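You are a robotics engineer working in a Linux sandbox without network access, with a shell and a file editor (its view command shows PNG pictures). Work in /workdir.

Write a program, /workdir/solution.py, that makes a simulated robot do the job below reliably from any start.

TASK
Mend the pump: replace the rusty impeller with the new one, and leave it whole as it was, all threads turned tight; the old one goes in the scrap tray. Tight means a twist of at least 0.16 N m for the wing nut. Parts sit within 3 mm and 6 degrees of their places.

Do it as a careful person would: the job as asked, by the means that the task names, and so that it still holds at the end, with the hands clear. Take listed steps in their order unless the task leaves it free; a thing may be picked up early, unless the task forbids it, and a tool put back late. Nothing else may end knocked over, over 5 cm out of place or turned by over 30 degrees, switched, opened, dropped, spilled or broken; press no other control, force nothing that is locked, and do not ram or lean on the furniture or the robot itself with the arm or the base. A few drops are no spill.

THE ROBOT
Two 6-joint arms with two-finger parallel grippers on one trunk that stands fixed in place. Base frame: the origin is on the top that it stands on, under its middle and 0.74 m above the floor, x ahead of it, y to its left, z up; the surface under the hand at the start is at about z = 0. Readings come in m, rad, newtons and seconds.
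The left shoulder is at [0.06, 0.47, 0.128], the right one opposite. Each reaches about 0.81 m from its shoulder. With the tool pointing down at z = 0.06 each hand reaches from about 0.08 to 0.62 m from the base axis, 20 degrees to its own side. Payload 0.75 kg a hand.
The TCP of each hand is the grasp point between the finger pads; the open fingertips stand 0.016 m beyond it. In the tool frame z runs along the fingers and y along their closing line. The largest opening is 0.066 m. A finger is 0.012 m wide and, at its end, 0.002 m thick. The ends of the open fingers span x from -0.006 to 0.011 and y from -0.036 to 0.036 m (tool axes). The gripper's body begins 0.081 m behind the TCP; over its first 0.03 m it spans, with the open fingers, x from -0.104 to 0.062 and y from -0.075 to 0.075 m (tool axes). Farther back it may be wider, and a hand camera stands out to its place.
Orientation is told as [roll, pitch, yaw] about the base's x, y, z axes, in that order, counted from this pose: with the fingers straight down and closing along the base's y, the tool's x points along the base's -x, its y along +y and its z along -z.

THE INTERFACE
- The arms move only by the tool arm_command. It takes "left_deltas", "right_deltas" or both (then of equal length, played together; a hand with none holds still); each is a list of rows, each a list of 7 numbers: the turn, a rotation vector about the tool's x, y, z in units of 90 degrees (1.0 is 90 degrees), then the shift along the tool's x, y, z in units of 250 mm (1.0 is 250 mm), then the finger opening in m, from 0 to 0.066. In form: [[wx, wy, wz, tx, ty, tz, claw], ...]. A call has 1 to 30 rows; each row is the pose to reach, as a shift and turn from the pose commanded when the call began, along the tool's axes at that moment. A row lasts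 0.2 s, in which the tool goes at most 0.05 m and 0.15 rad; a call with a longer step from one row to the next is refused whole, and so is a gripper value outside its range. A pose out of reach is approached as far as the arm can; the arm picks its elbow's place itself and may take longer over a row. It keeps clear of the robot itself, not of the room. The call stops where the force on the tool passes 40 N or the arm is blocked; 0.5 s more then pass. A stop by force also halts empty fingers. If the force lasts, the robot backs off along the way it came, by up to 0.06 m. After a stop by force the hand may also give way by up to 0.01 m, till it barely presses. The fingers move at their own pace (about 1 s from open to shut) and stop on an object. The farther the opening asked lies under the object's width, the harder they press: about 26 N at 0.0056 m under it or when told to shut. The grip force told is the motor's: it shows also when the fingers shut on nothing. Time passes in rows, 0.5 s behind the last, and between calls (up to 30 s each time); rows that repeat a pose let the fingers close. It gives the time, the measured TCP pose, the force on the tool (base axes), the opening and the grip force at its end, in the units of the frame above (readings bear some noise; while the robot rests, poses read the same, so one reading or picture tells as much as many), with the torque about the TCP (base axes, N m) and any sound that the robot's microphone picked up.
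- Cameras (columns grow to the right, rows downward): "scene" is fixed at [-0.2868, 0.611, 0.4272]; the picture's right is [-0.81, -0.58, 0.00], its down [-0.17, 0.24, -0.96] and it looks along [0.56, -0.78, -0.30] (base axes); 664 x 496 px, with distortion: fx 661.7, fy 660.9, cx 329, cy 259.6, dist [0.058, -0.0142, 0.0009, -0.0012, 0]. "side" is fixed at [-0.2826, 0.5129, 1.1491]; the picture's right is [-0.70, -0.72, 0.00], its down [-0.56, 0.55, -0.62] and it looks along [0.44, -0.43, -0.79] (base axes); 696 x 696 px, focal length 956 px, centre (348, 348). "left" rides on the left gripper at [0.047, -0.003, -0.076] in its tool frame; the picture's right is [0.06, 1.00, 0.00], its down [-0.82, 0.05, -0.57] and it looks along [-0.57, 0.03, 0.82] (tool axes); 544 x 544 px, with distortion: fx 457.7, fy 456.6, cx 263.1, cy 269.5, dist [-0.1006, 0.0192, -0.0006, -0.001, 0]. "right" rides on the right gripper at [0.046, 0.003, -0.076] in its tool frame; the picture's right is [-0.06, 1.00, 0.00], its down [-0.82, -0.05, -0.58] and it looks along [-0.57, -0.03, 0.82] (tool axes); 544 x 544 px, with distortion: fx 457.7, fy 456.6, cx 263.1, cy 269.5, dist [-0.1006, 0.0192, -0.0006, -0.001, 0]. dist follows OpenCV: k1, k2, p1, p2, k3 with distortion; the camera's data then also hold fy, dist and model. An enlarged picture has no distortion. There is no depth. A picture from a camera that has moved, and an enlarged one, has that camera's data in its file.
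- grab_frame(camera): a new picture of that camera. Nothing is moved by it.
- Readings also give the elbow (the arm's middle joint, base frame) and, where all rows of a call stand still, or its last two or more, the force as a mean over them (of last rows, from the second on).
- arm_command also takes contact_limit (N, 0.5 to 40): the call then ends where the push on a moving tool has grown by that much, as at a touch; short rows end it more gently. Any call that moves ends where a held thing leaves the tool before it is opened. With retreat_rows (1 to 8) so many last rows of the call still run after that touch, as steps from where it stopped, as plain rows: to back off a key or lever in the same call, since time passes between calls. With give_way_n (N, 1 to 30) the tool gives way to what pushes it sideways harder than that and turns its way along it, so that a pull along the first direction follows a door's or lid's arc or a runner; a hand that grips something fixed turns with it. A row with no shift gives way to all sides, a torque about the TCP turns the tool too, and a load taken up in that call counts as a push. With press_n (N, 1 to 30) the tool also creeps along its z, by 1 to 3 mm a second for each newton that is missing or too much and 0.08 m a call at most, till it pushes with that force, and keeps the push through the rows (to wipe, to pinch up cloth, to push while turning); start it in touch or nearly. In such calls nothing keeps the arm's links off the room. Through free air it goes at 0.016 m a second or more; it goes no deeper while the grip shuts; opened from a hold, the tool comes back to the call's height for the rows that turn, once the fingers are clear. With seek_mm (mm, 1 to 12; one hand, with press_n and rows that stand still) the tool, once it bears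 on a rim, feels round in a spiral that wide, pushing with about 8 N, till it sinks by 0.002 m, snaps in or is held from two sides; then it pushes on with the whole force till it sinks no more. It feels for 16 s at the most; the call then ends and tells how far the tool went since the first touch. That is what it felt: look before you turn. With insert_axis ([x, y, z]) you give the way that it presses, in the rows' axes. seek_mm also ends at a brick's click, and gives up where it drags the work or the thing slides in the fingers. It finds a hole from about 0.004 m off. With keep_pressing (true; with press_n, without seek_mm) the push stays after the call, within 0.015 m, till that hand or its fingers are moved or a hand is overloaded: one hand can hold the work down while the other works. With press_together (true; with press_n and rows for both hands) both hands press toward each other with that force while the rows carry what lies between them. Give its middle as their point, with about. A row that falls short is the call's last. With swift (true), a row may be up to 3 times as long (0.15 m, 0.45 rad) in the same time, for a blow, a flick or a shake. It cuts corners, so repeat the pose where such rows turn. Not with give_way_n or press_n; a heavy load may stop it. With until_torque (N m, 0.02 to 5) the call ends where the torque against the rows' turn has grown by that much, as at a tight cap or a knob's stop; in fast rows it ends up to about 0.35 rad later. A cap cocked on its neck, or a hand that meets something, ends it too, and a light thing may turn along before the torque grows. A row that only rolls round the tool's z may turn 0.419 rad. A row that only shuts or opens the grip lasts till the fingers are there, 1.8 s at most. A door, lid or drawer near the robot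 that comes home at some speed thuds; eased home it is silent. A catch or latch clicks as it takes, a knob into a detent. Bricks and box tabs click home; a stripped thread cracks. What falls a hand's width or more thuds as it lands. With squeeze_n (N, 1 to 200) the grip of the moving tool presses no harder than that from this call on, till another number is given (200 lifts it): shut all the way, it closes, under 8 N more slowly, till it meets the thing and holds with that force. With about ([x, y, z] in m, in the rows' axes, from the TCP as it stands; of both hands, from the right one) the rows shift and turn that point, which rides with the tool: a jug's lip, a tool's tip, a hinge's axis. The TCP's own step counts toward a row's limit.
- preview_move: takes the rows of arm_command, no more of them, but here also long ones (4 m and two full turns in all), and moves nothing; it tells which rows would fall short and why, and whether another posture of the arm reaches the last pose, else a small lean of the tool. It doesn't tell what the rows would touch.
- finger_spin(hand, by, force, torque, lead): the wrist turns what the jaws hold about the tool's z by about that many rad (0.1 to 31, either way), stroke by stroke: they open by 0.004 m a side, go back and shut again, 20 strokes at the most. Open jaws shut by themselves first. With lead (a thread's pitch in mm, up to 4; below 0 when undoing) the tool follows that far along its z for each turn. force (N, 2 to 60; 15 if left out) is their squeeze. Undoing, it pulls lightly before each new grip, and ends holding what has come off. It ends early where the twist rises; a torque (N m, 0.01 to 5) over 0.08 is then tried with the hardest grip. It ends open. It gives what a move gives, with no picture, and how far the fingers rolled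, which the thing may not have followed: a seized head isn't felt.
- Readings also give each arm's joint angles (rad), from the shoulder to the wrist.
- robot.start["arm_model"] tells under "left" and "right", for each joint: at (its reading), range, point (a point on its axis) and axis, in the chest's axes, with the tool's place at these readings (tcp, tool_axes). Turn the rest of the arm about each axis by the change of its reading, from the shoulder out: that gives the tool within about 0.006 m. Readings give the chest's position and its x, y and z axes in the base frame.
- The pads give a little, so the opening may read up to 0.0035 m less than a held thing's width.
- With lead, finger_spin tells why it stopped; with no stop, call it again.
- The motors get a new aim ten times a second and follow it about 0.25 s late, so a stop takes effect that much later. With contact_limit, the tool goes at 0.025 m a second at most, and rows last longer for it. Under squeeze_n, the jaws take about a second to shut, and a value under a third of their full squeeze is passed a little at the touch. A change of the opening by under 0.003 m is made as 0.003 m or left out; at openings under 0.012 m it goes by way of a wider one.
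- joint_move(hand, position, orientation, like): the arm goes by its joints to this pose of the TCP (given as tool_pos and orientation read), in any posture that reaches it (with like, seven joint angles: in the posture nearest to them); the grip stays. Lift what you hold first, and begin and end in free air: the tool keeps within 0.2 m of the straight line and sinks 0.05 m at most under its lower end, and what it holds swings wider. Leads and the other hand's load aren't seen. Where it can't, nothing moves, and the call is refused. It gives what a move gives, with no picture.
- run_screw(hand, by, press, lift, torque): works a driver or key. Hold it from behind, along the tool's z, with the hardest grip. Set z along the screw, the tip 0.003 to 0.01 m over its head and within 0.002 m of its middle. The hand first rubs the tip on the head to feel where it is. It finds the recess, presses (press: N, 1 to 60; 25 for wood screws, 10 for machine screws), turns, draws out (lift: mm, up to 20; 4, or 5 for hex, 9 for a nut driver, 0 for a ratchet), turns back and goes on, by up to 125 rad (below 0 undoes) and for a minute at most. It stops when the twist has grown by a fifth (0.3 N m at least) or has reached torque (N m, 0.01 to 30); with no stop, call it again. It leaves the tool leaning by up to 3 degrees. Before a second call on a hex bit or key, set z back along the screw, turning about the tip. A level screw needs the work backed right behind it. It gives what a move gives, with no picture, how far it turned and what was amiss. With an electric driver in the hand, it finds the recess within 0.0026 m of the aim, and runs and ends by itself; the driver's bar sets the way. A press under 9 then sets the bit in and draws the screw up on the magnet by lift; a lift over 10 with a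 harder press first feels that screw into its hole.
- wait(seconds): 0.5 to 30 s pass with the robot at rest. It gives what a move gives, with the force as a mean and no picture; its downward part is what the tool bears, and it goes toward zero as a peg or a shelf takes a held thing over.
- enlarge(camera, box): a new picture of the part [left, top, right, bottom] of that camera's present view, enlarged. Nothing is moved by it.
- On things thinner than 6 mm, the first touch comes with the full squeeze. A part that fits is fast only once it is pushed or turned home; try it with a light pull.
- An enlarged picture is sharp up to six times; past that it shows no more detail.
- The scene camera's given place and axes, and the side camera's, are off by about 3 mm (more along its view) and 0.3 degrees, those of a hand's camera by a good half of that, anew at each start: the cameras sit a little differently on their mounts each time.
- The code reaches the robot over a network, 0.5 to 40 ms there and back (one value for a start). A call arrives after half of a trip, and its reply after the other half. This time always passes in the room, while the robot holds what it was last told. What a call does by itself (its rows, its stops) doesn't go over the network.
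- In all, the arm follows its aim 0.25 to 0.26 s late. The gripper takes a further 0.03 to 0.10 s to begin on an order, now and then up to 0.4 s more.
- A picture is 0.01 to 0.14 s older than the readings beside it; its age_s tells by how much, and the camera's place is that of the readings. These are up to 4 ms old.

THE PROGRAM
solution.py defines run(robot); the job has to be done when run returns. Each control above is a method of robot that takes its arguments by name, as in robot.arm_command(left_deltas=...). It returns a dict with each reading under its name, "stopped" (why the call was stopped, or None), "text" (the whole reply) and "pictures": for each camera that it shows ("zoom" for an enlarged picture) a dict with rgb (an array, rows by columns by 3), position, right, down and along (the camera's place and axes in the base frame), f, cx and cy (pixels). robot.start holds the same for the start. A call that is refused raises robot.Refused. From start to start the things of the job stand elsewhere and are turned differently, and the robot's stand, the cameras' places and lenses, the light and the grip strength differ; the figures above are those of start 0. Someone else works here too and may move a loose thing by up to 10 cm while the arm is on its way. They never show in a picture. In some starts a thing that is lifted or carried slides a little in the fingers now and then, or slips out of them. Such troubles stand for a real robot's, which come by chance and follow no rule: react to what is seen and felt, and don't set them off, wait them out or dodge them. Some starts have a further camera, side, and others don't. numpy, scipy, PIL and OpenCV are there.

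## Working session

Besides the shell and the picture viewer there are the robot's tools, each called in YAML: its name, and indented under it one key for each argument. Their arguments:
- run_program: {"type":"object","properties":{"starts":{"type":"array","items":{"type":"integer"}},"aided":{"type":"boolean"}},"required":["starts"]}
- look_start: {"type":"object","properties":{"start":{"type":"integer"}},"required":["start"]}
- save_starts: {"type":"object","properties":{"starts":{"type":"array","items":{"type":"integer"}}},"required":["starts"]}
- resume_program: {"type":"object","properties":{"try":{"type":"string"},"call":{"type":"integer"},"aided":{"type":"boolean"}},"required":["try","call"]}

Start 0 reads:
time_s: 0.0
left_tool_pos: [0.3146, 0.1619, 0.2739]
left_orientation: [0.016, 0.012, -0.003]
left_contact_force: [0.2, 0.0, 0.5]
left_torque: [-0.05, 0.0, -0.01]
left_width: 0.066
left_grip_force: 0.0
left_joint angles: [0.88, 0.171, 0.0, 1.199, 0.0, 1.792, 0.876]
left_elbow: [0.13, 0.385, 0.4139]
right_tool_pos: [0.3269, -0.1328, 0.274]
right_orientation: [-0.016, 0.012, 0.007]
right_contact_force: [-0.2, -0.2, -0.9]
right_torque: [0.0, 0.0, 0.0]
right_width: 0.066
right_grip_force: 0.1
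right_joint angles: [0.901, 0.293, 0.0, 1.023, 0.0, 1.847, 0.894]
right_elbow: [0.149, -0.3569, 0.398]
chest position: [-0.0002, 0.0, 0.128]
chest axes: [[1.0, -0.0002, 0.0], [0.0002, 1.0, 0.0], [0.0, 0.0, 1.0]]
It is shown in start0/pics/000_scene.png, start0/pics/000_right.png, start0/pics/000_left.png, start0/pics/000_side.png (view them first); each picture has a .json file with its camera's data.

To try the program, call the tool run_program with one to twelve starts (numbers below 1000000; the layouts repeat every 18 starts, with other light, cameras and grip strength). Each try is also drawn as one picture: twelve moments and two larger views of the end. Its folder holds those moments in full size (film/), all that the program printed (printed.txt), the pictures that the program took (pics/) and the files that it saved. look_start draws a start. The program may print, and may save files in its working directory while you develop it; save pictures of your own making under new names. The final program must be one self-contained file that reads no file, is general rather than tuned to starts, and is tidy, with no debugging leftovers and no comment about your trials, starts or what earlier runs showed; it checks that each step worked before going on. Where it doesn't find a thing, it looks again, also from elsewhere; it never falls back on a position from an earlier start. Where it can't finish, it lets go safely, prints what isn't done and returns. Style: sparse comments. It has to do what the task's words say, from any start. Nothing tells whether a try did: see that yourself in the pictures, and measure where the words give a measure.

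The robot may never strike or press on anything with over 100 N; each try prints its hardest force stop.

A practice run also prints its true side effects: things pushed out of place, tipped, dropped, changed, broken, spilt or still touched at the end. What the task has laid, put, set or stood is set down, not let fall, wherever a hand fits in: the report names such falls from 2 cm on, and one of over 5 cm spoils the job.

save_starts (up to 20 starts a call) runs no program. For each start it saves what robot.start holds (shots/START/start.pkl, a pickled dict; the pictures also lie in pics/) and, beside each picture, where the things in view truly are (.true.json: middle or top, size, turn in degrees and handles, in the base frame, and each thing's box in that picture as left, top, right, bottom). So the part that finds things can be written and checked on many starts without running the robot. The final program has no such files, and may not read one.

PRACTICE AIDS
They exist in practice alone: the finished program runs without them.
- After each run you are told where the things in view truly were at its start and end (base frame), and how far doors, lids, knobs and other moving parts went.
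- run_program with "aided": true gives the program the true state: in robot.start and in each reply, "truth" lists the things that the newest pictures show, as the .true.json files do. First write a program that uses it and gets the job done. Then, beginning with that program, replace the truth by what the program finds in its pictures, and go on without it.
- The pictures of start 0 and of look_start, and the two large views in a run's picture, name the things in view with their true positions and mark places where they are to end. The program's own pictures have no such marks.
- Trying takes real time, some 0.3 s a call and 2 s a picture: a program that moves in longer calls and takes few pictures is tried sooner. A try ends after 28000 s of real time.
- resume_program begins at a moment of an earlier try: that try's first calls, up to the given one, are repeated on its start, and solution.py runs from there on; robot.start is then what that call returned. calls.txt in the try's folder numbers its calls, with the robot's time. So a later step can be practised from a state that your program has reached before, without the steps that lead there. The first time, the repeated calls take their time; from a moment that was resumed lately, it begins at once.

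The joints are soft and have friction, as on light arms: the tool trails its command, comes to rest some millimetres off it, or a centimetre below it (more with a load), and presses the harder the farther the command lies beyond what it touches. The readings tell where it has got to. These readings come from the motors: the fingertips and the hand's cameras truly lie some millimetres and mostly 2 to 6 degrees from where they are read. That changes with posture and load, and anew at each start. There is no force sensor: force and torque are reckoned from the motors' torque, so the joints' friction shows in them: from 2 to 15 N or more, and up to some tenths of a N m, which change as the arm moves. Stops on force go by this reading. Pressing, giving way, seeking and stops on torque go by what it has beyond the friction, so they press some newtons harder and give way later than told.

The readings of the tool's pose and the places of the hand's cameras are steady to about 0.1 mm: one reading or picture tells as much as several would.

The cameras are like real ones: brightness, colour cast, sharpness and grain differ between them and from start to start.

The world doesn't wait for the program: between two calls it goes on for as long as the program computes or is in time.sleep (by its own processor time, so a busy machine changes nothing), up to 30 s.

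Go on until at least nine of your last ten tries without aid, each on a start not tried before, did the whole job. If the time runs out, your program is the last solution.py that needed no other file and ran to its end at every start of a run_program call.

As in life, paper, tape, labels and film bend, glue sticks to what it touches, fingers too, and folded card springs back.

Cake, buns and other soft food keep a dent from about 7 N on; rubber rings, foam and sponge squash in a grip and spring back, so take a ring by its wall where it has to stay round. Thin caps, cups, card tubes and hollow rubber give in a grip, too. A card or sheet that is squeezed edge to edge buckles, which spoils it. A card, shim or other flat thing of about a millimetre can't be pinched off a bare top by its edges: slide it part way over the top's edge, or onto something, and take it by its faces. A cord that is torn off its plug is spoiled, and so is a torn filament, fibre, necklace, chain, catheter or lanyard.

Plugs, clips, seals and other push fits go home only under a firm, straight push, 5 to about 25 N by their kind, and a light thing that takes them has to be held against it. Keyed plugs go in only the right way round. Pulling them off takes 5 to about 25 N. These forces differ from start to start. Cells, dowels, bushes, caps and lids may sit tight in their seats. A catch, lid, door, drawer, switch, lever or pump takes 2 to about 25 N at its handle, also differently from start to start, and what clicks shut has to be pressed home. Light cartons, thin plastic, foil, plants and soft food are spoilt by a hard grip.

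```bash
cd /workdir; ls -laR . | head -60; cat start0/pics/*.json; nproc; free -g; python3 -c "import cv2, numpy, scipy; print(cv2.__version__, numpy.__version__, scipy.__version__)"
```

```text
.:
total 16
drwxr-xr-x  4 agent agent 4096 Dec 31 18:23 .
drwxr-xr-x 22 root  root  4096 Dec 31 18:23 ..
drwxr-xr-x  2 agent agent 4096 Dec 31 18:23 pics
drwxr-xr-x  3 agent agent 4096 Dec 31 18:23 start0

./pics:
total 8
drwxr-xr-x 2 agent agent 4096 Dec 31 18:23 .
drwxr-xr-x 4 agent agent 4096 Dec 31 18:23 ..

./start0:
total 12
drwxr-xr-x 3 agent agent 4096 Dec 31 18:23 .
drwxr-xr-x 4 agent agent 4096 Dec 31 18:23 ..
drwxr-xr-x 2 agent agent 4096 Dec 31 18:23 pics

./start0/pics:
total 1868
drwxr-xr-x 2 agent agent   4096 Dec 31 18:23 .
drwxr-xr-x 3 agent agent   4096 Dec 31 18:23 ..
-rw-r--r-- 1 agent agent    274 Jan  1  1970 000_left.json
-rw-r--r-- 1 agent agent 306174 Jan  1  1970 000_left.png
-rw-r--r-- 1 agent agent    280 Jan  1  1970 000_right.json
-rw-r--r-- 1 agent agent 396386 Jan  1  1970 000_right.png
-rw-r--r-- 1 agent agent    276 Jan  1  1970 000_scene.json
-rw-r--r-- 1 agent agent 472559 Jan  1  1970 000_scene.png
-rw-r--r-- 1 agent agent    200 Jan  1  1970 000_side.json
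-rw-r--r-- 1 agent agent 708267 Jan  1  1970 000_side.png
{"position": [0.2687, 0.1583, 0.3506], "right": [-0.0561, 0.9983, 0.016], "down": [0.8243, 0.0372, 0.565], "along": [0.5635, 0.0449, -0.825], "f": 457.7, "cx": 263.1, "cy": 269.5, "fy": 456.6, "dist": [-0.1006, 0.0192, -0.0006, -0.001, 0], "model": "radial", "age_s": 0.029}{"position": [0.2817, -0.1293, 0.3505], "right": [0.0525, 0.9985, -0.0175], "down": [0.8241, -0.0334, 0.5655], "along": [0.5639, -0.0442, -0.8247], "f": 457.7, "cx": 263.1, "cy": 269.5, "fy": 456.6, "dist": [-0.1006, 0.0192, -0.0006, -0.001, 0], "model": "radial", "age_s": 0.043}{"position": [-0.2868, 0.611, 0.4272], "right": [-0.8124, -0.5831, 0.0], "down": [-0.1723, 0.2401, -0.9553], "along": [0.557, -0.7761, -0.2955], "f": 661.7, "cx": 329.0, "cy": 259.6, "fy": 660.9, "dist": [0.058, -0.0142, 0.0009, -0.0012, 0], "model": "radial", "age_s": 0.027}{"position": [-0.2826, 0.5129, 1.1491], "right": [-0.6966, -0.7175, 0.0], "down": [-0.5637, 0.5473, -0.6186], "along": [0.4438, -0.4309, -0.7857], "f": 956.1, "cx": 348.0, "cy": 348.0, "age_s": 0.025}2
               total        used        free      shared  buff/cache   available
Mem:               3           0           3           0           0           3
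Swap:              0           0           0
4.12.0 2.3.5 1.16.1
```

View /workdir/start0/pics/000_scene.png

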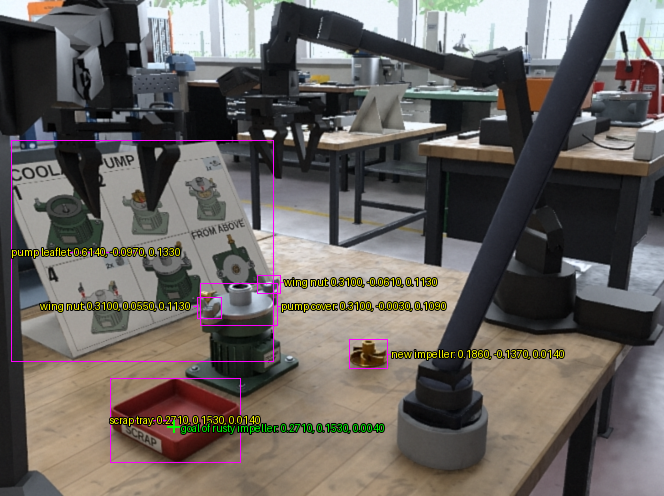

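View /workdir/start0/pics/000_side.png

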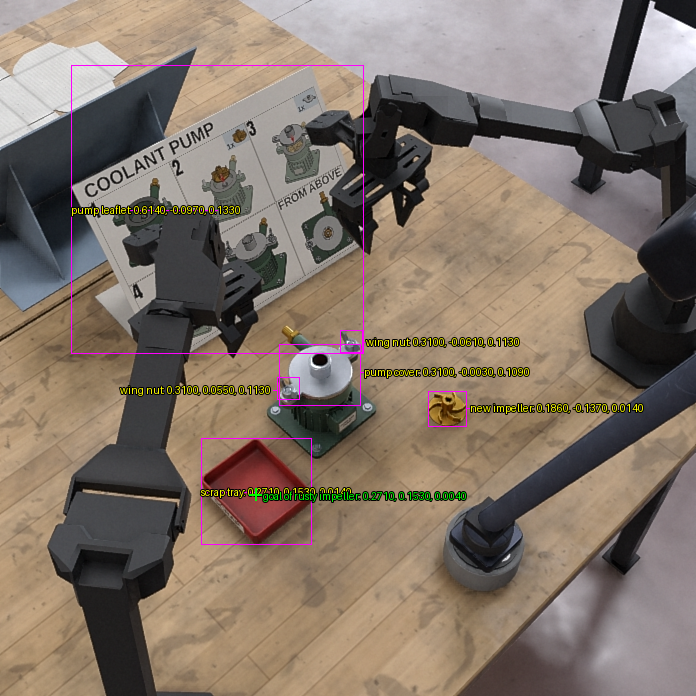

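View /workdir/start0/pics/000_left.png

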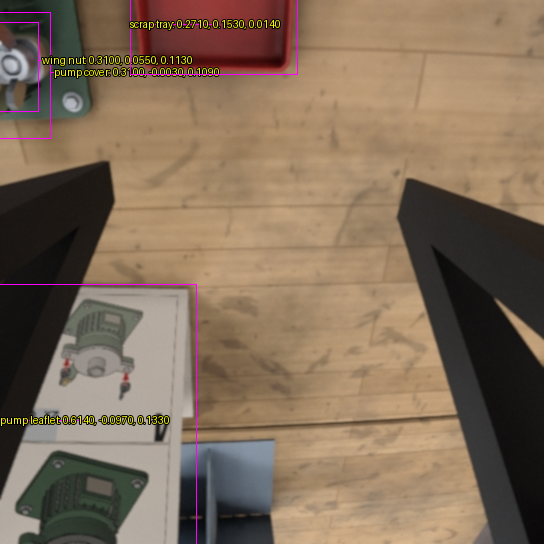

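View /workdir/start0/pics/000_right.png

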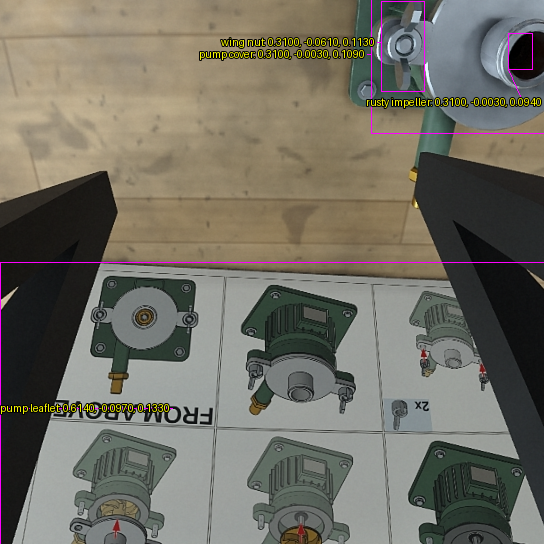

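save_starts:
  starts: [0,1,2,3,4,5,6,7,8,9,10,11,12,13,14,15,16,17]

```text
shots/0: start.pkl, pics/000_scene.true.json, pics/000_right.true.json, pics/000_left.true.json, pics/000_side.true.json
shots/1: start.pkl, pics/000_scene.true.json, pics/000_right.true.json, pics/000_left.true.json, pics/000_side.true.json
shots/2: start.pkl, pics/000_scene.true.json, pics/000_right.true.json, pics/000_left.true.json, pics/000_side.true.json
shots/3: start.pkl, pics/000_scene.true.json, pics/000_right.true.json, pics/000_left.true.json, pics/000_side.true.json
shots/4: start.pkl, pics/000_scene.true.json, pics/000_right.true.json, pics/000_left.true.json, pics/000_side.true.json
shots/5: start.pkl, pics/000_scene.true.json, pics/000_right.true.json, pics/000_left.true.json, pics/000_side.true.json
shots/6: start.pkl, pics/000_scene.true.json, pics/000_right.true.json, pics/000_left.true.json, pics/000_side.true.json
shots/7: start.pkl, pics/000_scene.true.json, pics/000_right.true.json, pics/000_left.true.json, pics/000_side.true.json
shots/8: start.pkl, pics/000_scene.true.json, pics/000_right.true.json, pics/000_left.true.json, pics/000_side.true.json
shots/9: start.pkl, pics/000_scene.true.json, pics/000_right.true.json, pics/000_left.true.json, pics/000_side.true.json
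shots/10: start.pkl, pics/000_scene.true.json, pics/000_right.true.json, pics/000_left.true.json, pics/000_side.true.json
shots/11: start.pkl, pics/000_scene.true.json, pics/000_right.true.json, pics/000_left.true.json, pics/000_side.true.json
shots/12: start.pkl, pics/000_scene.true.json, pics/000_right.true.json, pics/000_left.true.json, pics/000_side.true.json
shots/13: start.pkl, pics/000_scene.true.json, pics/000_right.true.json, pics/000_left.true.json, pics/000_side.true.json
shots/14: start.pkl, pics/000_scene.true.json, pics/000_right.true.json, pics/000_left.true.json, pics/000_side.true.json
shots/15: start.pkl, pics/000_scene.true.json, pics/000_right.true.json, pics/000_left.true.json, pics/000_side.true.json
shots/16: start.pkl, pics/000_scene.true.json, pics/000_right.true.json, pics/000_left.true.json, pics/000_side.true.json
shots/17: start.pkl, pics/000_scene.true.json, pics/000_right.true.json, pics/000_left.true.json, pics/000_side.true.json
```

```bash
cd /workdir; ls shots/0 shots/0/pics; cat shots/0/pics/000_side.true.json; echo; cat shots/0/pics/000_right.true.json; python3 -c "
import pickle
d=pickle.load(open('shots/0/start.pkl','rb'))
for k,v in d.items():
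    if k=='pictures':
        for c,p in v.items(): print(c,{a:(b if a!='rgb' else b.shape) for a,b in p.items()})
    else: print(k,':',v)
"
```

```text
shots/0:
pics
start.pkl

shots/0/pics:
000_left.json
000_left.png
000_left.true.json
000_right.json
000_right.png
000_right.true.json
000_scene.json
000_scene.png
000_scene.true.json
000_side.json
000_side.png
000_side.true.json
{"time_s": 0.0, "things": [{"name": "new impeller", "centre": [0.186, -0.137, 0.014], "size": [0.056, 0.056, 0.028], "yaw": 3.0, "tilt": 0, "foot_top_z": [0.0, 0.028], "box": [428, 391, 466, 426]}, {"name": "pump cover", "centre": [0.31, -0.003, 0.109], "size": [0.138, 0.088, 0.034], "yaw": -90.0, "tilt": 0, "foot_top_z": [0.092, 0.126], "box": [279, 344, 360, 405]}, {"name": "wing nut", "centre": [0.31, 0.055, 0.113], "size": [0.017, 0.039, 0.022], "yaw": -90.0, "tilt": 0, "foot_top_z": [0.102, 0.124], "box": [277, 377, 299, 399]}, {"name": "wing nut", "centre": [0.31, -0.061, 0.113], "size": [0.017, 0.039, 0.022], "yaw": -90.0, "tilt": 0, "foot_top_z": [0.102, 0.124], "box": [340, 330, 362, 352]}, {"name": "rusty impeller", "centre": [0.31, -0.003, 0.094], "size": [0.056, 0.056, 0.028], "yaw": -90.0, "tilt": 0, "foot_top_z": [0.08, 0.108]}, {"name": "scrap", "top": [0.271, 0.153, 0.004], "size": [0.108, 0.088], "yaw": 179.0}, {"name": "scrap tray", "centre": [0.271, 0.153, 0.014], "size": [0.12, 0.1, 0.028], "yaw": 179.0, "tilt": 0, "foot_top_z": [0.0, 0.028], "box": [201, 438, 311, 544]}, {"name": "pump leaflet", "centre": [0.614, -0.097, 0.133], "size": [0.42, 0.193, 0.265], "yaw": -93.0, "tilt": 0, "foot_top_z": [0.0, 0.265], "box": [71, 65, 363, 353]}]}
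{"time_s": 0.0, "things": [{"name": "new impeller", "centre": [0.186, -0.137, 0.014], "size": [0.056, 0.056, 0.028], "yaw": 3.0, "tilt": 0, "foot_top_z": [0.0, 0.028]}, {"name": "pump cover", "centre": [0.31, -0.003, 0.109], "size": [0.138, 0.088, 0.034], "yaw": -90.0, "tilt": 0, "foot_top_z": [0.092, 0.126], "box": [371, -23, 554, 133]}, {"name": "wing nut", "centre": [0.31, 0.055, 0.113], "size": [0.017, 0.039, 0.022], "yaw": -90.0, "tilt": 0, "foot_top_z": [0.102, 0.124]}, {"name": "wing nut", "centre": [0.31, -0.061, 0.113], "size": [0.017, 0.039, 0.022], "yaw": -90.0, "tilt": 0, "foot_top_z": [0.102, 0.124], "box": [381, 1, 424, 91]}, {"name": "rusty impeller", "centre": [0.31, -0.003, 0.094], "size": [0.056, 0.056, 0.028], "yaw": -90.0, "tilt": 0, "foot_top_z": [0.08, 0.108], "box": [508, 33, 532, 69]}, {"name": "scrap", "top": [0.271, 0.153, 0.004], "size": [0.108, 0.088], "yaw": 179.0}, {"name": "scrap tray", "centre": [0.271, 0.153, 0.014], "size": [0.12, 0.1, 0.028], "yaw": 179.0, "tilt": 0, "foot_top_z": [0.0, 0.028]}, {"name": "pump leaflet", "centre": [0.614, -0.097, 0.133], "size": [0.42, 0.193, 0.265], "yaw": -93.0, "tilt": 0, "foot_top_z": [0.0, 0.265], "box": [0, 262, 557, 555]}]}stopped : None
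text : time_s: 0.0
left_tool_pos: [0.3146, 0.1619, 0.2739]
left_orientation: [0.016, 0.012, -0.003]
left_contact_force: [0.2, 0.0, 0.5]
left_torque: [-0.05, 0.0, -0.01]
left_width: 0.066
left_grip_force: 0.0
left_joint angles: [0.88, 0.171, 0.0, 1.199, 0.0, 1.792, 0.876]
left_elbow: [0.13, 0.385, 0.4139]
right_tool_pos: [0.3269, -0.1328, 0.274]
right_orientation: [-0.016, 0.012, 0.007]
right_contact_force: [-0.2, -0.2, -0.9]
right_torque: [0.0, 0.0, 0.0]
right_width: 0.066
right_grip_force: 0.1
right_joint angles: [0.901, 0.293, 0.0, 1.023, 0.0, 1.847, 0.894]
right_elbow: [0.149, -0.3569, 0.398]
chest position: [-0.0002, 0.0, 0.128]
chest axes: [[1.0, -0.0002, 0.0], [0.0002, 1.0, 0.0], [0.0, 0.0, 1.0]]
time_s : 0.0
left_tool_pos : [0.3146, 0.1619, 0.2739]
left_orientation : [0.016, 0.012, -0.003]
left_contact_force : [0.2, 0.0, 0.5]
left_torque : [-0.05, 0.0, -0.01]
left_width : 0.066
left_grip_force : 0.0
left_joint angles : [0.88, 0.171, 0.0, 1.199, 0.0, 1.792, 0.876]
left_elbow : [0.13, 0.385, 0.4139]
right_tool_pos : [0.3269, -0.1328, 0.274]
right_orientation : [-0.016, 0.012, 0.007]
right_contact_force : [-0.2, -0.2, -0.9]
right_torque : [0.0, 0.0, 0.0]
right_width : 0.066
right_grip_force : 0.1
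right_joint angles : [0.901, 0.293, 0.0, 1.023, 0.0, 1.847, 0.894]
right_elbow : [0.149, -0.3569, 0.398]
chest position : [-0.0002, 0.0, 0.128]
chest axes : [[1.0, -0.0002, 0.0], [0.0002, 1.0, 0.0], [0.0, 0.0, 1.0]]
scene {'position': array([-0.2868,  0.611 ,  0.4272]), 'right': array([-0.8124, -0.5831,  0.    ]), 'down': array([-0.1723,  0.2401, -0.9553]), 'along': array([ 0.557 , -0.7761, -0.2955]), 'f': 661.7, 'cx': 329.0, 'cy': 259.6, 'fy': 660.9, 'dist': array([ 0.058 , -0.0142,  0.0009, -0.0012,  0.    ]), 'model': 'radial', 'age_s': 0.027, 'rgb': (496, 664, 3)}
right {'position': array([ 0.2817, -0.1293,  0.3505]), 'right': array([ 0.0525,  0.9985, -0.0175]), 'down': array([ 0.8241, -0.0334,  0.5655]), 'along': array([ 0.5639, -0.0442, -0.8247]), 'f': 457.7, 'cx': 263.1, 'cy': 269.5, 'fy': 456.6, 'dist': array([-0.1006,  0.0192, -0.0006, -0.001 ,  0.    ]), 'model': 'radial', 'age_s': 0.043, 'rgb': (544, 544, 3)}
left {'position': array([0.2687, 0.1583, 0.3506]), 'right': array([-0.0561,  0.9983,  0.016 ]), 'down': array([0.8243, 0.0372, 0.565 ]), 'along': array([ 0.5635,  0.0449, -0.825 ]), 'f': 457.7, 'cx': 263.1, 'cy': 269.5, 'fy': 456.6, 'dist': array([-0.1006,  0.0192, -0.0006, -0.001 ,  0.    ]), 'model': 'radial', 'age_s': 0.029, 'rgb': (544, 544, 3)}
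side {'position': array([-0.2826,  0.5129,  1.1491]), 'right': array([-0.6966, -0.7175,  0.    ]), 'down': array([-0.5637,  0.5473, -0.6186]), 'along': array([ 0.4438, -0.4309, -0.7857]), 'f': 956.1, 'cx': 348.0, 'cy': 348.0, 'age_s': 0.025, 'rgb': (696, 696, 3)}
arm_model : {'left': {'at': [0.88052, 0.17052, 0.00017, 1.19904, 0.0, 1.79263, 0.87616], 'range': [[-3.05433, 3.05433], [-1.81514, 1.22173], [0.0, 0.0], [0.03491, 3.10669], [-3.05433, 3.05433], [-1.8326, 2.19911], [-3.05433, 3.05433]], 'point': [[0.06, 0.47, -0.048], [0.06, 0.47, 0.0], [0.06, 0.47, 0.0], [0.1298, 0.3855, 0.2856], [0.2546, 0.2344, 0.3256], [0.317, 0.1589, 0.3456], [0.3156, 0.1605, 0.2408]], 'axis': [[0.0, 0.0, -1.0], [0.771, 0.6368, 0.0], [0.0, 0.0, 0.0], [0.771, 0.6368, 0.0], [-0.624, 0.7555, -0.1999], [0.771, 0.6368, -0.0001], [0.0131, -0.0158, 0.9998]], 'slides': [False, False, False, False, False, False, False], 'tcp': [0.3144, 0.162, 0.1459], 'tool_axes': [[-0.9999, 0.0034, 0.0124], [0.0036, 0.9999, 0.0157], [-0.0123, 0.0158, -0.9998]]}, 'right': {'at': [0.90146, 0.29322, 0.0, 1.02259, -0.0007, 1.84621, 0.89308], 'range': [[-3.05433, 3.05433], [-1.81514, 1.22173], [0.0, 0.0], [0.03491, 3.10669], [-3.05433, 3.05433], [-1.8326, 2.19911], [-3.05433, 3.05433]], 'point': [[0.06, -0.47, -0.048], [0.06, -0.47, 0.0], [0.06, -0.47, 0.0], [0.1492, -0.3573, 0.27], [0.2693, -0.2055, 0.3205], [0.3293, -0.1296, 0.3457], [0.328, -0.1313, 0.241]], 'axis': [[0.0, 0.0, 1.0], [-0.7842, 0.6205, 0.0], [0.0, 0.0, 0.0], [-0.7842, 0.6205, 0.0], [0.6004, 0.7589, 0.2522], [-0.7841, 0.6206, -0.0006], [-0.0122, -0.0165, -0.9998]], 'slides': [False, False, False, False, False, False, False], 'tcp': [0.3269, -0.1329, 0.146], 'tool_axes': [[-0.9999, -0.0074, 0.0115], [-0.0076, 0.9998, -0.0164], [-0.0114, -0.0165, -0.9998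]]}}
```

```bash
cd /workdir; python3 -c "
import pickle,json,glob
for s in range(18):
    d=pickle.load(open(f'shots/{s}/start.pkl','rb'))
    T={}
    for f in glob.glob(f'shots/{s}/pics/*.true.json'):
        j=json.load(open(f))
        for t in (j if isinstance(j,list) else j.get('things',j)):
            T[t['name']+str(t.get('middle'))]=t
    print(s,list(d['pictures']),d['pictures']['scene']['position'],d['left_tool_pos'],d['right_tool_pos'])
    for k,t in sorted(T.items()): print('    ',{a:b for a,b in t.items() if a!='box'})
" | head -150
```

```text
0 ['scene', 'right', 'left', 'side'] [-0.2868  0.611   0.4272] [0.3146, 0.1619, 0.2739] [0.3269, -0.1328, 0.274]
     {'name': 'new impeller', 'centre': [0.186, -0.137, 0.014], 'size': [0.056, 0.056, 0.028], 'yaw': 3.0, 'tilt': 0, 'foot_top_z': [0.0, 0.028]}
     {'name': 'pump cover', 'centre': [0.31, -0.003, 0.109], 'size': [0.138, 0.088, 0.034], 'yaw': -90.0, 'tilt': 0, 'foot_top_z': [0.092, 0.126]}
     {'name': 'pump leaflet', 'centre': [0.614, -0.097, 0.133], 'size': [0.42, 0.193, 0.265], 'yaw': -93.0, 'tilt': 0, 'foot_top_z': [0.0, 0.265]}
     {'name': 'rusty impeller', 'centre': [0.31, -0.003, 0.094], 'size': [0.056, 0.056, 0.028], 'yaw': -90.0, 'tilt': 0, 'foot_top_z': [0.08, 0.108]}
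     {'name': 'scrap tray', 'centre': [0.271, 0.153, 0.014], 'size': [0.12, 0.1, 0.028], 'yaw': 179.0, 'tilt': 0, 'foot_top_z': [0.0, 0.028]}
     {'name': 'scrap', 'top': [0.271, 0.153, 0.004], 'size': [0.108, 0.088], 'yaw': 179.0}
     {'name': 'wing nut', 'centre': [0.31, -0.061, 0.113], 'size': [0.017, 0.039, 0.022], 'yaw': -90.0, 'tilt': 0, 'foot_top_z': [0.102, 0.124]}
1 ['scene', 'right', 'left', 'side'] [-0.5303  0.7938  0.5681] [0.2861, 0.0385, 0.272] [0.2927, -0.1981, 0.2747]
     {'name': 'new impeller', 'centre': [0.395, -0.327, 0.014], 'size': [0.056, 0.056, 0.028], 'yaw': 28.0, 'tilt': 0, 'foot_top_z': [0.0, 0.028]}
     {'name': 'pump cover', 'centre': [0.26, -0.053, 0.109], 'size': [0.138, 0.088, 0.034], 'yaw': -90.0, 'tilt': 0, 'foot_top_z': [0.092, 0.126]}
     {'name': 'pump leaflet', 'centre': [0.565, 0.075, 0.133], 'size': [0.42, 0.193, 0.265], 'yaw': -90.0, 'tilt': 0, 'foot_top_z': [0.0, 0.265]}
     {'name': 'rusty impeller', 'centre': [0.26, -0.053, 0.094], 'size': [0.056, 0.056, 0.028], 'yaw': -90.0, 'tilt': 0, 'foot_top_z': [0.08, 0.108]}
     {'name': 'scrap tray', 'centre': [0.265, 0.163, 0.014], 'size': [0.12, 0.1, 0.028], 'yaw': -22.0, 'tilt': 0, 'foot_top_z': [0.0, 0.028]}
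     {'name': 'scrap', 'top': [0.265, 0.163, 0.004], 'size': [0.108, 0.088], 'yaw': -22.0}
     {'name': 'wing nut', 'centre': [0.26, -0.111, 0.113], 'size': [0.017, 0.039, 0.022], 'yaw': -90.0, 'tilt': 0, 'foot_top_z': [0.102, 0.124]}
2 ['scene', 'right', 'left', 'side'] [-0.3531 -0.5187  0.4233] [0.2773, 0.0816, 0.273] [0.3026, -0.1829, 0.2996]
     {'name': 'new impeller', 'centre': [0.282, -0.158, 0.014], 'size': [0.056, 0.056, 0.028], 'yaw': 107.0, 'tilt': 0, 'foot_top_z': [0.0, 0.028]}
     {'name': 'pump cover', 'centre': [0.26, -0.053, 0.109], 'size': [0.138, 0.088, 0.034], 'yaw': -90.0, 'tilt': 0, 'foot_top_z': [0.092, 0.126]}
     {'name': 'pump leaflet', 'centre': [0.477, -0.063, 0.133], 'size': [0.42, 0.193, 0.265], 'yaw': -101.0, 'tilt': 0, 'foot_top_z': [0.0, 0.265]}
     {'name': 'rusty impeller', 'centre': [0.26, -0.053, 0.094], 'size': [0.056, 0.056, 0.028], 'yaw': -90.0, 'tilt': 0, 'foot_top_z': [0.08, 0.108]}
     {'name': 'scrap tray', 'centre': [0.171, 0.138, 0.014], 'size': [0.12, 0.1, 0.028], 'yaw': -105.0, 'tilt': 0, 'foot_top_z': [0.0, 0.028]}
     {'name': 'scrap', 'top': [0.171, 0.138, 0.004], 'size': [0.108, 0.088], 'yaw': -105.0}
     {'name': 'wing nut', 'centre': [0.26, -0.111, 0.113], 'size': [0.017, 0.039, 0.022], 'yaw': -90.0, 'tilt': 0, 'foot_top_z': [0.102, 0.124]}
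3 ['scene', 'right', 'left', 'side'] [-0.2739 -0.4813  0.516 ] [0.3246, 0.1412, 0.2734] [0.3041, -0.1796, 0.2744]
     {'name': 'new impeller', 'centre': [0.384, -0.203, 0.014], 'size': [0.056, 0.056, 0.028], 'yaw': 8.0, 'tilt': 0, 'foot_top_z': [0.0, 0.028]}
     {'name': 'pump cover', 'centre': [0.31, -0.003, 0.109], 'size': [0.138, 0.088, 0.034], 'yaw': -90.0, 'tilt': 0, 'foot_top_z': [0.092, 0.126]}
     {'name': 'pump leaflet', 'centre': [0.605, -0.098, 0.133], 'size': [0.42, 0.193, 0.265], 'yaw': -96.0, 'tilt': 0, 'foot_top_z': [0.0, 0.265]}
     {'name': 'scrap tray', 'centre': [0.381, 0.133, 0.014], 'size': [0.12, 0.1, 0.028], 'yaw': -93.0, 'tilt': 0, 'foot_top_z': [0.0, 0.028]}
     {'name': 'scrap', 'top': [0.381, 0.133, 0.004], 'size': [0.108, 0.088], 'yaw': -93.0}
     {'name': 'wing nut', 'centre': [0.31, -0.061, 0.113], 'size': [0.017, 0.039, 0.022], 'yaw': -90.0, 'tilt': 0, 'foot_top_z': [0.102, 0.124]}
4 ['scene', 'right', 'left', 'side'] [-0.3154 -0.5974  0.4719] [0.2747, 0.0885, 0.2734] [0.3081, -0.1728, 0.2739]
     {'name': 'new impeller', 'centre': [0.199, -0.182, 0.014], 'size': [0.056, 0.056, 0.028], 'yaw': -134.0, 'tilt': 0, 'foot_top_z': [0.0, 0.028]}
     {'name': 'pump cover', 'centre': [0.31, -0.053, 0.109], 'size': [0.138, 0.088, 0.034], 'yaw': -90.0, 'tilt': 0, 'foot_top_z': [0.092, 0.126]}
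     {'name': 'pump leaflet', 'centre': [0.591, 0.037, 0.133], 'size': [0.42, 0.193, 0.265], 'yaw': -94.0, 'tilt': 0, 'foot_top_z': [0.0, 0.265]}
     {'name': 'rusty impeller', 'centre': [0.31, -0.053, 0.094], 'size': [0.056, 0.056, 0.028], 'yaw': -90.0, 'tilt': 0, 'foot_top_z': [0.08, 0.108]}
     {'name': 'scrap tray', 'centre': [0.384, 0.069, 0.014], 'size': [0.12, 0.1, 0.028], 'yaw': -2.0, 'tilt': 0, 'foot_top_z': [0.0, 0.028]}
     {'name': 'scrap', 'top': [0.384, 0.069, 0.004], 'size': [0.108, 0.088], 'yaw': -2.0}
     {'name': 'wing nut', 'centre': [0.31, -0.111, 0.113], 'size': [0.017, 0.039, 0.022], 'yaw': -90.0, 'tilt': 0, 'foot_top_z': [0.102, 0.124]}
5 ['scene', 'right', 'left', 'side'] [-0.6728  0.7066  0.4185] [0.2734, 0.0941, 0.2737] [0.2613, -0.124, 0.3016]
     {'name': 'new impeller', 'centre': [0.275, -0.156, 0.014], 'size': [0.056, 0.056, 0.028], 'yaw': -112.0, 'tilt': 0, 'foot_top_z': [0.0, 0.028]}
     {'name': 'pump cover', 'centre': [0.31, -0.003, 0.109], 'size': [0.138, 0.088, 0.034], 'yaw': -90.0, 'tilt': 0, 'foot_top_z': [0.092, 0.126]}
     {'name': 'pump leaflet', 'centre': [0.592, -0.075, 0.133], 'size': [0.42, 0.193, 0.265], 'yaw': -79.0, 'tilt': 0, 'foot_top_z': [0.0, 0.265]}
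     {'name': 'rusty impeller', 'centre': [0.31, -0.003, 0.094], 'size': [0.056, 0.056, 0.028], 'yaw': -90.0, 'tilt': 0, 'foot_top_z': [0.08, 0.108]}
     {'name': 'scrap tray', 'centre': [0.356, 0.206, 0.014], 'size': [0.12, 0.1, 0.028], 'yaw': -82.0, 'tilt': 0, 'foot_top_z': [0.0, 0.028]}
     {'name': 'scrap', 'top': [0.356, 0.206, 0.004], 'size': [0.108, 0.088], 'yaw': -82.0}
     {'name': 'wing nut', 'centre': [0.31, -0.061, 0.113], 'size': [0.017, 0.039, 0.022], 'yaw': -90.0, 'tilt': 0, 'foot_top_z': [0.102, 0.124]}
6 ['scene', 'right', 'left', 'side'] [-0.5315  0.8813  0.5521] [0.2561, 0.135, 0.3015] [0.3325, -0.1154, 0.2735]
     {'name': 'new impeller', 'centre': [0.426, -0.166, 0.014], 'size': [0.056, 0.056, 0.028], 'yaw': 174.0, 'tilt': 0, 'foot_top_z': [0.0, 0.028]}
     {'name': 'pump cover', 'centre': [0.26, 0.047, 0.109], 'size': [0.138, 0.088, 0.034], 'yaw': -90.0, 'tilt': 0, 'foot_top_z': [0.092, 0.126]}
     {'name': 'pump leaflet', 'centre': [0.48, 0.173, 0.133], 'size': [0.42, 0.193, 0.265], 'yaw': -81.0, 'tilt': 0, 'foot_top_z': [0.0, 0.265]}
     {'name': 'rusty impeller', 'centre': [0.26, 0.047, 0.094], 'size': [0.056, 0.056, 0.028], 'yaw': -90.0, 'tilt': 0, 'foot_top_z': [0.08, 0.108]}
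     {'name': 'scrap tray', 'centre': [0.261, 0.18, 0.014], 'size': [0.12, 0.1, 0.028], 'yaw': 156.0, 'tilt': 0, 'foot_top_z': [0.0, 0.028]}
     {'name': 'scrap', 'top': [0.261, 0.18, 0.004], 'size': [0.108, 0.088], 'yaw': 156.0}
     {'name': 'wing nut', 'centre': [0.26, -0.011, 0.113], 'size': [0.017, 0.039, 0.022], 'yaw': -90.0, 'tilt': 0, 'foot_top_z': [0.102, 0.124]}
7 ['scene', 'right', 'left', 'side'] [-0.2913 -0.6751  0.4186] [0.3094, 0.1719, 0.2959] [0.2756, -0.0832, 0.2731]
     {'name': 'new impeller', 'centre': [0.264, -0.212, 0.014], 'size': [0.056, 0.056, 0.028], 'yaw': -18.0, 'tilt': 0, 'foot_top_z': [0.0, 0.028]}
     {'name': 'pump cover', 'centre': [0.26, 0.047, 0.109], 'size': [0.138, 0.088, 0.034], 'yaw': -90.0, 'tilt': 0, 'foot_top_z': [0.092, 0.126]}
     {'name': 'pump leaflet', 'centre': [0.565, 0.125, 0.133], 'size': [0.42, 0.193, 0.265], 'yaw': -90.0, 'tilt': 0, 'foot_top_z': [0.0, 0.265]}
     {'name': 'rusty impeller', 'centre': [0.26, 0.047, 0.094], 'size': [0.056, 0.056, 0.028], 'yaw': -90.0, 'tilt': 0, 'foot_top_z': [0.08, 0.108]}
     {'name': 'scrap tray', 'centre': [0.168, 0.194, 0.014], 'size': [0.12, 0.1, 0.028], 'yaw': -55.0, 'tilt': 0, 'foot_top_z': [0.0, 0.028]}
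     {'name': 'scrap', 'top': [0.168, 0.194, 0.004], 'size': [0.108, 0.088], 'yaw': -55.0}
     {'name': 'wing nut', 'centre': [0.26, -0.011, 0.113], 'size': [0.017, 0.039, 0.022], 'yaw': -90.0, 'tilt': 0, 'foot_top_z': [0.102, 0.124]}
8 ['scene', 'right', 'left', 'side'] [ 0.1186 -0.6198  0.4386] [0.2905, 0.2031, 0.2747] [0.2813, -0.0611, 0.2724]
     {'name': 'new impeller', 'centre': [0.298, -0.086, 0.014], 'size': [0.056, 0.056, 0.028], 'yaw': 179.0, 'tilt': 0, 'foot_top_z': [0.0, 0.028]}
     {'name': 'pump cover', 'centre': [0.31, 0.047, 0.109], 'size': [0.138, 0.088, 0.034], 'yaw': -90.0, 'tilt': 0, 'foot_top_z': [0.092, 0.126]}
     {'name': 'pump leaflet', 'centre': [0.602, 0.105, 0.133], 'size': [0.42, 0.193, 0.265], 'yaw': -89.0, 'tilt': 0, 'foot_top_z': [0.0, 0.265]}
     {'name': 'rusty impeller', 'centre': [0.31, 0.047, 0.094], 'size': [0.056, 0.056, 0.028], 'yaw': -90.0, 'tilt': 0, 'foot_top_z': [0.08, 0.108]}
     {'name': 'scrap tray', 'centre': [0.406, 0.245, 0.014], 'size': [0.12, 0.1, 0.028], 'yaw': -117.0, 'tilt': 0, 'foot_top_z': [0.0, 0.028]}
     {'name': 'scrap', 'top': [0.406, 0.245, 0.004], 'size': [0.108, 0.088], 'yaw': -117.0}
     {'name': 'wing nut', 'centre': [0.31, -0.011, 0.113], 'size': [0.017, 0.039, 0.022], 'yaw': -90.0, 'tilt': 0, 'foot_top_z': [0.102, 0.124]}
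9 ['scene', 'right', 'left', 'side'] [-0.4775  0.5678  0.4363] [0.3999, 0.3661, 0.2745] [0.3004, -0.4701, 0.3243]
     {'name': 'new impeller', 'centre': [0.17, 0.108, 0.014], 'size': [0.056, 0.056, 0.028], 'yaw': -170.0, 'tilt': 0, 'foot_top_z': [0.0, 0.028]}
     {'name': 'pump cover', 'centre': [0.26, 0.047, 0.109], 'size': [0.138, 0.088, 0.034], 'yaw': -90.0, 'tilt': 0, 'foot_top_z': [0.092, 0.126]}
     {'name': 'pump leaflet', 'centre': [0.509, 0.116, 0.133], 'size': [0.42, 0.193, 0.265], 'yaw': -81.0, 'tilt': 0, 'foot_top_z': [0.0, 0.265]}
     {'name': 'scrap tray', 'centre': [0.232, 0.259, 0.014], 'size': [0.12, 0.1, 0.028], 'yaw': -109.0, 'tilt': 0, 'foot_top_z': [0.0, 0.028]}
     {'name': 'scrap', 'top': [0.232, 0.259, 0.004], 'size': [0.108, 0.088], 'yaw': -109.0}
     {'name': 'wing nut', 'centre': [0.26, -0.011, 0.113], 'size': [0.017, 0.039, 0.022], 'yaw': -90.0, 'tilt': 0, 'foot_top_z': [0.102, 0.124]}
10 ['scene', 'right', 'left', 'side'] [-0.2106  0.6377  0.4606] [0.297, 0.1934, 0.2741] [0.2856, -0.0339, 0.2724]
     {'name': 'new impeller', 'centre': [0.27, -0.074, 0.014], 'size': [0.056, 0.056, 0.028], 'yaw': -132.0, 'tilt': 0, 'foot_top_z': [0.0, 0.028]}
     {'name': 'pump cover', 'centre': [0.26, 0.047, 0.109], 'size': [0.138, 0.088, 0.034], 'yaw': -90.0, 'tilt': 0, 'foot_top_z': [0.092, 0.126]}
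     {'name': 'pump leaflet', 'centre': [0.551, -0.066, 0.133], 'size': [0.42, 0.193, 0.265], 'yaw': -94.0, 'tilt': 0, 'foot_top_z': [0.0, 0.265]}
     {'name': 'rusty impeller', 'centre': [0.26, 0.047, 0.094], 'size': [0.056, 0.056, 0.028], 'yaw': -90.0, 'tilt': 0, 'foot_top_z': [0.08, 0.108]}
     {'name': 'scrap tray', 'centre': [0.326, 0.185, 0.014], 'size': [0.12, 0.1, 0.028], 'yaw': -75.0, 'tilt': 0, 'foot_top_z': [0.0, 0.028]}
     {'name': 'scrap', 'top': [0.326, 0.185, 0.004], 'size': [0.108, 0.088], 'yaw': -75.0}
     {'name': 'wing nut', 'centre': [0.26, -0.011, 0.113], 'size': [0.017, 0.039, 0.022], 'yaw': -90.0, 'tilt': 0, 'foot_top_z': [0.102, 0.124]}
11 ['scene', 'right', 'left', 'side'] [-0.3013 -0.626   0.4583] [0.2767, 0.0841, 0.2737] [0.268, -0.1076, 0.2959]
     {'name': 'new impeller', 'centre': [0.289, -0.258, 0.014], 'size': [0.056, 0.056, 0.028], 'yaw': 50.0, 'tilt': 0, 'foot_top_z': [0.0, 0.028]}
     {'name': 'pump cover', 'centre': [0.21, -0.003, 0.109], 'size': [0.138, 0.088, 0.034], 'yaw': -90.0, 'tilt': 0, 'foot_top_z': [0.092, 0.126]}
     {'name': 'pump leaflet', 'centre': [0.5, -0.032, 0.133], 'size': [0.42, 0.193, 0.265], 'yaw': -93.0, 'tilt': 0, 'foot_top_z': [0.0, 0.265]}
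     {'name': 'rusty impeller', 'centre': [0.21, -0.003, 0.094], 'size': [0.056, 0.056, 0.028], 'yaw': -90.0, 'tilt': 0, 'foot_top_z': [0.08, 0.108]}
     {'name': 'scrap tray', 'centre': [0.299, 0.235, 0.014], 'size': [0.12, 0.1, 0.028], 'yaw': -120.0, 'tilt': 0, 'foot_top_z': [0.0, 0.028]}
     {'name': 'scrap', 'top': [0.299, 0.235, 0.004], 'size': [0.108, 0.088], 'yaw': -120.0}
     {'name': 'wing nut', 'centre': [0.21, -0.061, 0.113], 'size': [0.017, 0.039, 0.022], 'yaw': -90.0, 'tilt': 0, 'foot_top_z': [0.102, 0.124]}
12 ['scene', 'right', 'left', 'side'] [-0.2531  0.6557  0.4811] [0.3112, 0.1673, 0.274] [0.279, -0.0711, 0.2727]
     {'name': 'new impeller', 'centre': [0.332, -0.186, 0.014], 'size': [0.056, 0.056, 0.028], 'yaw': -106.0, 'tilt': 0, 'foot_top_z': [0.0, 0.028]}
     {'name': 'pump cover', 'centre': [0.26, 0.047, 0.109], 'size': [0.138, 0.088, 0.034], 'yaw': -90.0, 'tilt': 0, 'foot_top_z': [0.092, 0.126]}
     {'name': 'pump leaflet', 'centre': [0.524, 0.171, 0.133], 'size': [0.42, 0.193, 0.265], 'yaw': -80.0, 'tilt': 0, 'foot_top_z': [0.0, 0.265]}
     {'name': 'rusty impeller', 'centre': [0.26, 0.047, 0.094], 'size': [0.056, 0.056, 0.028], 'yaw': -90.0, 'tilt': 0, 'foot_top_z': [0.08, 0.108]}
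     {'name': 'scrap tray', 'centre': [0.21, 0.21, 0.014], 'size': [0.12, 0.1, 0.028], 'yaw': 153.0, 'tilt': 0, 'foot_top_z': [0.0, 0.028]}
     {'name': 'scrap', 'top': [0.21, 0.21, 0.004], 'size': [0.108, 0.088], 'yaw': 153.0}
     {'name': 'wing nut', 'centre': [0.26, -0.011, 0.113], 'size': [0.017, 0.039, 0.022], 'yaw': -90.0, 'tilt': 0, 'foot_top_z': [0.102, 0.124]}
13 ['scene', 'right', 'left', 'side'] [-0.2646  0.5537  0.3449] [0.2734, 0.0954, 0.3081] [0.2753, -0.0851, 0.2979]
     {'name': 'new impeller', 'centre': [0.292, -0.136, 0.014], 'size': [0.056, 0.056, 0.028], 'yaw': -80.0, 'tilt': 0, 'foot_top_z': [0.0, 0.028]}
     {'name': 'pump cover', 'centre': [0.31, -0.003, 0.109], 'size': [0.138, 0.088, 0.034], 'yaw': -90.0, 'tilt': 0, 'foot_top_z': [0.092, 0.126]}
     {'name': 'pump leaflet', 'centre': [0.533, 0.049, 0.133], 'size': [0.42, 0.193, 0.265], 'yaw': -75.0, 'tilt': 0, 'foot_top_z': [0.0, 0.265]}
     {'name': 'rusty impeller', 'centre': [0.31, -0.003, 0.094], 'size': [0.056, 0.056, 0.028], 'yaw': -90.0, 'tilt': 0, 'foot_top_z': [0.08, 0.108]}
     {'name': 'scrap tray', 'centre': [0.294, 0.17, 0.014], 'size': [0.12, 0.1, 0.028], 'yaw': -44.0, 'tilt': 0, 'foot_top_z': [0.0, 0.028]}
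     {'name': 'scrap', 'top': [0.294, 0.17, 0.004], 'size': [0.108, 0.088], 'yaw': -44.0}
     {'name': 'wing nut', 'centre': [0.31, -0.061, 0.113], 'size': [0.017, 0.039, 0.022], 'yaw': -90.0, 'tilt': 0, 'foot_top_z': [0.102, 0.124]}
14 ['scene', 'right', 'left', 'side'] [-0.3388  0.5711  0.4693] [0.3271, 0.1354, 0.2731] [0.3132, -0.163, 0.2736]
     {'name': 'new impeller', 'centre': [0.171, -0.005, 0.014], 'size': [0.056, 0.056, 0.028], 'yaw': 34.0, 'tilt': 0, 'foot_top_z': [0.0, 0.028]}
     {'name': 'pump cover', 'centre': [0.26, -0.053, 0.109], 'size': [0.138, 0.088, 0.034], 'yaw': -90.0, 'tilt': 0, 'foot_top_z': [0.092, 0.126]}
     {'name': 'pump leaflet', 'centre': [0.537, 0.045, 0.133], 'size': [0.42, 0.193, 0.265], 'yaw': -89.0, 'tilt': 0, 'foot_top_z': [0.0, 0.265]}
     {'name': 'scrap tray', 'centre': [0.242, 0.119, 0.014], 'size': [0.12, 0.1, 0.028], 'yaw': -101.0, 'tilt': 0, 'foot_top_z': [0.0, 0.028]}
     {'name': 'scrap', 'top': [0.242, 0.119, 0.004], 'size': [0.108, 0.088], 'yaw': -101.0}
     {'name': 'wing nut', 'centre': [0.26, -0.111, 0.113], 'size': [0.017, 0.039, 0.022], 'yaw': -90.0, 'tilt': 0, 'foot_top_z': [0.102, 0.124]}
15 ['scene', 'right', 'left', 'side'] [-0.2081  0.5972  0.4608] [0.3262, 0.1373, 0.273] [0.3195, -0.1503, 0.2739]
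     {'name': 'new impeller', 'centre': [0.351, -0.184, 0.014], 'size': [0.056, 0.056, 0.028], 'yaw': 114.0, 'tilt': 0, 'foot_top_z': [0.0, 0.028]}
     {'name': 'pump cover', 'centre': [0.31, -0.003, 0.109], 'size': [0.138, 0.088, 0.034], 'yaw': -90.0, 'tilt': 0, 'foot_top_z': [0.092, 0.126]}
     {'name': 'pump leaflet', 'centre': [0.543, -0.042, 0.133], 'size': [0.42, 0.193, 0.265], 'yaw': -91.0, 'tilt': 0, 'foot_top_z': [0.0, 0.265]}
     {'name': 'rusty impeller', 'centre': [0.31, -0.003, 0.094], 'size': [0.056, 0.056, 0.028], 'yaw': -90.0, 'tilt': 0, 'foot_top_z': [0.08, 0.108]}
     {'name': 'scrap tray', 'centre': [0.273, 0.158, 0.014], 'size': [0.12, 0.1, 0.028], 'yaw': -138.0, 'tilt': 0, 'foot_top_z': [0.0, 0.028]}
     {'name': 'scrap', 'top': [0.273, 0.158, 0.004], 'size': [0.108, 0.088], 'yaw': -138.0}
     {'name': 'wing nut', 'centre': [0.31, -0.061, 0.113], 'size': [0.017, 0.039, 0.022], 'yaw': -90.0, 'tilt': 0, 'foot_top_z': [0.102, 0.124]}
16 ['scene', 'right', 'left', 'side'] [ 0.1322 -0.8315  0.4267] [0.2731, 0.0942, 0.2735] [0.3115, -0.166, 0.2743]
     {'name': 'new impeller', 'centre': [0.312, -0.116, 0.014], 'size': [0.056, 0.056, 0.028], 'yaw': -33.0, 'tilt': 0, 'foot_top_z': [0.0, 0.028]}
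     {'name': 'pump cover', 'centre': [0.31, -0.003, 0.109], 'size': [0.138, 0.088, 0.034], 'yaw': -90.0, 'tilt': 0, 'foot_top_z': [0.092, 0.126]}
     {'name': 'pump leaflet', 'centre': [0.611, -0.133, 0.133], 'size': [0.42, 0.193, 0.265], 'yaw': -85.0, 'tilt': 0, 'foot_top_z': [0.0, 0.265]}
     {'name': 'rusty impeller', 'centre': [0.31, -0.003, 0.094], 'size': [0.056, 0.056, 0.028], 'yaw': -90.0, 'tilt': 0, 'foot_top_z': [0.08, 0.108]}
     {'name': 'scrap tray', 'centre': [0.389, 0.122, 0.014], 'size': [0.12, 0.1, 0.028], 'yaw': 172.0, 'tilt': 0, 'foot_top_z': [0.0, 0.028]}
     {'name': 'scrap', 'top': [0.389, 0.122, 0.004], 'size': [0.108, 0.088], 'yaw': 172.0}
     {'name': 'wing nut', 'centre': [0.31, -0.061, 0.113], 'size': [0.017, 0.039, 0.022], 'yaw': -90.0, 'tilt': 0, 'foot_top_z': [0.102, 0.124]}
17 ['scene', 'right', 'left', 'side'] [-0.309  -0.6046  0.4778] [0.3763, 0.3176, 0.2742] [0.2826, -0.0539, 0.2729]
     {'name': 'new impeller', 'centre': [0.202, -0.237, 0.014], 'size': [0.056, 0.056, 0.028], 'yaw': -44.0, 'tilt': 0, 'foot_top_z': [0.0, 0.028]}
     {'name': 'pump cover', 'centre': [0.16, 0.047, 0.109], 'size': [0.138, 0.088, 0.034], 'yaw': -90.0, 'tilt': 0, 'foot_top_z': [0.092, 0.126]}
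     {'name': 'pump leaflet', 'centre': [0.383, 0.071, 0.133], 'size': [0.42, 0.193, 0.265], 'yaw': -90.0, 'tilt': 0, 'foot_top_z': [0.0, 0.265]}
     {'name': 'rusty impeller', 'centre': [0.16, 0.047, 0.094], 'size': [0.056, 0.056, 0.028], 'yaw': -90.0, 'tilt': 0, 'foot_top_z': [0.08, 0.108]}
     {'name': 'scrap tray', 'centre': [0.164, 0.281, 0.014], 'size': [0.12, 0.1, 0.028], 'yaw': -76.0, 'tilt': 0, 'foot_top_z': [0.0, 0.028]}
     {'name': 'scrap', 'top': [0.164, 0.281, 0.004], 'size': [0.108, 0.088], 'yaw': -76.0}
     {'name': 'wing nut', 'centre': [0.16, -0.011, 0.113], 'size': [0.017, 0.039, 0.022], 'yaw': -90.0, 'tilt': 0, 'foot_top_z': [0.102, 0.124]}
```

```bash
cd /workdir; mkdir -p v; python3 -c "
import cv2,numpy as np
for cam,w,h in (('scene',498,372),('side',400,400)):
  for part,rng in enumerate((range(0,9),range(9,18))):
    ims=[cv2.resize(cv2.imread(f'shots/{s}/pics/000_{cam}.png'),(w,h),interpolation=cv2.INTER_AREA) for s in rng]
    for s,i in zip(rng,ims): cv2.putText(i,str(s),(5,25),0,0.9,(0,255,255),2)
    cv2.imwrite(f'v/{cam}{part}.png',np.vstack([np.hstack(ims[i:i+3]) for i in (0,3,6)]))
"
```

```text
(no output)
```

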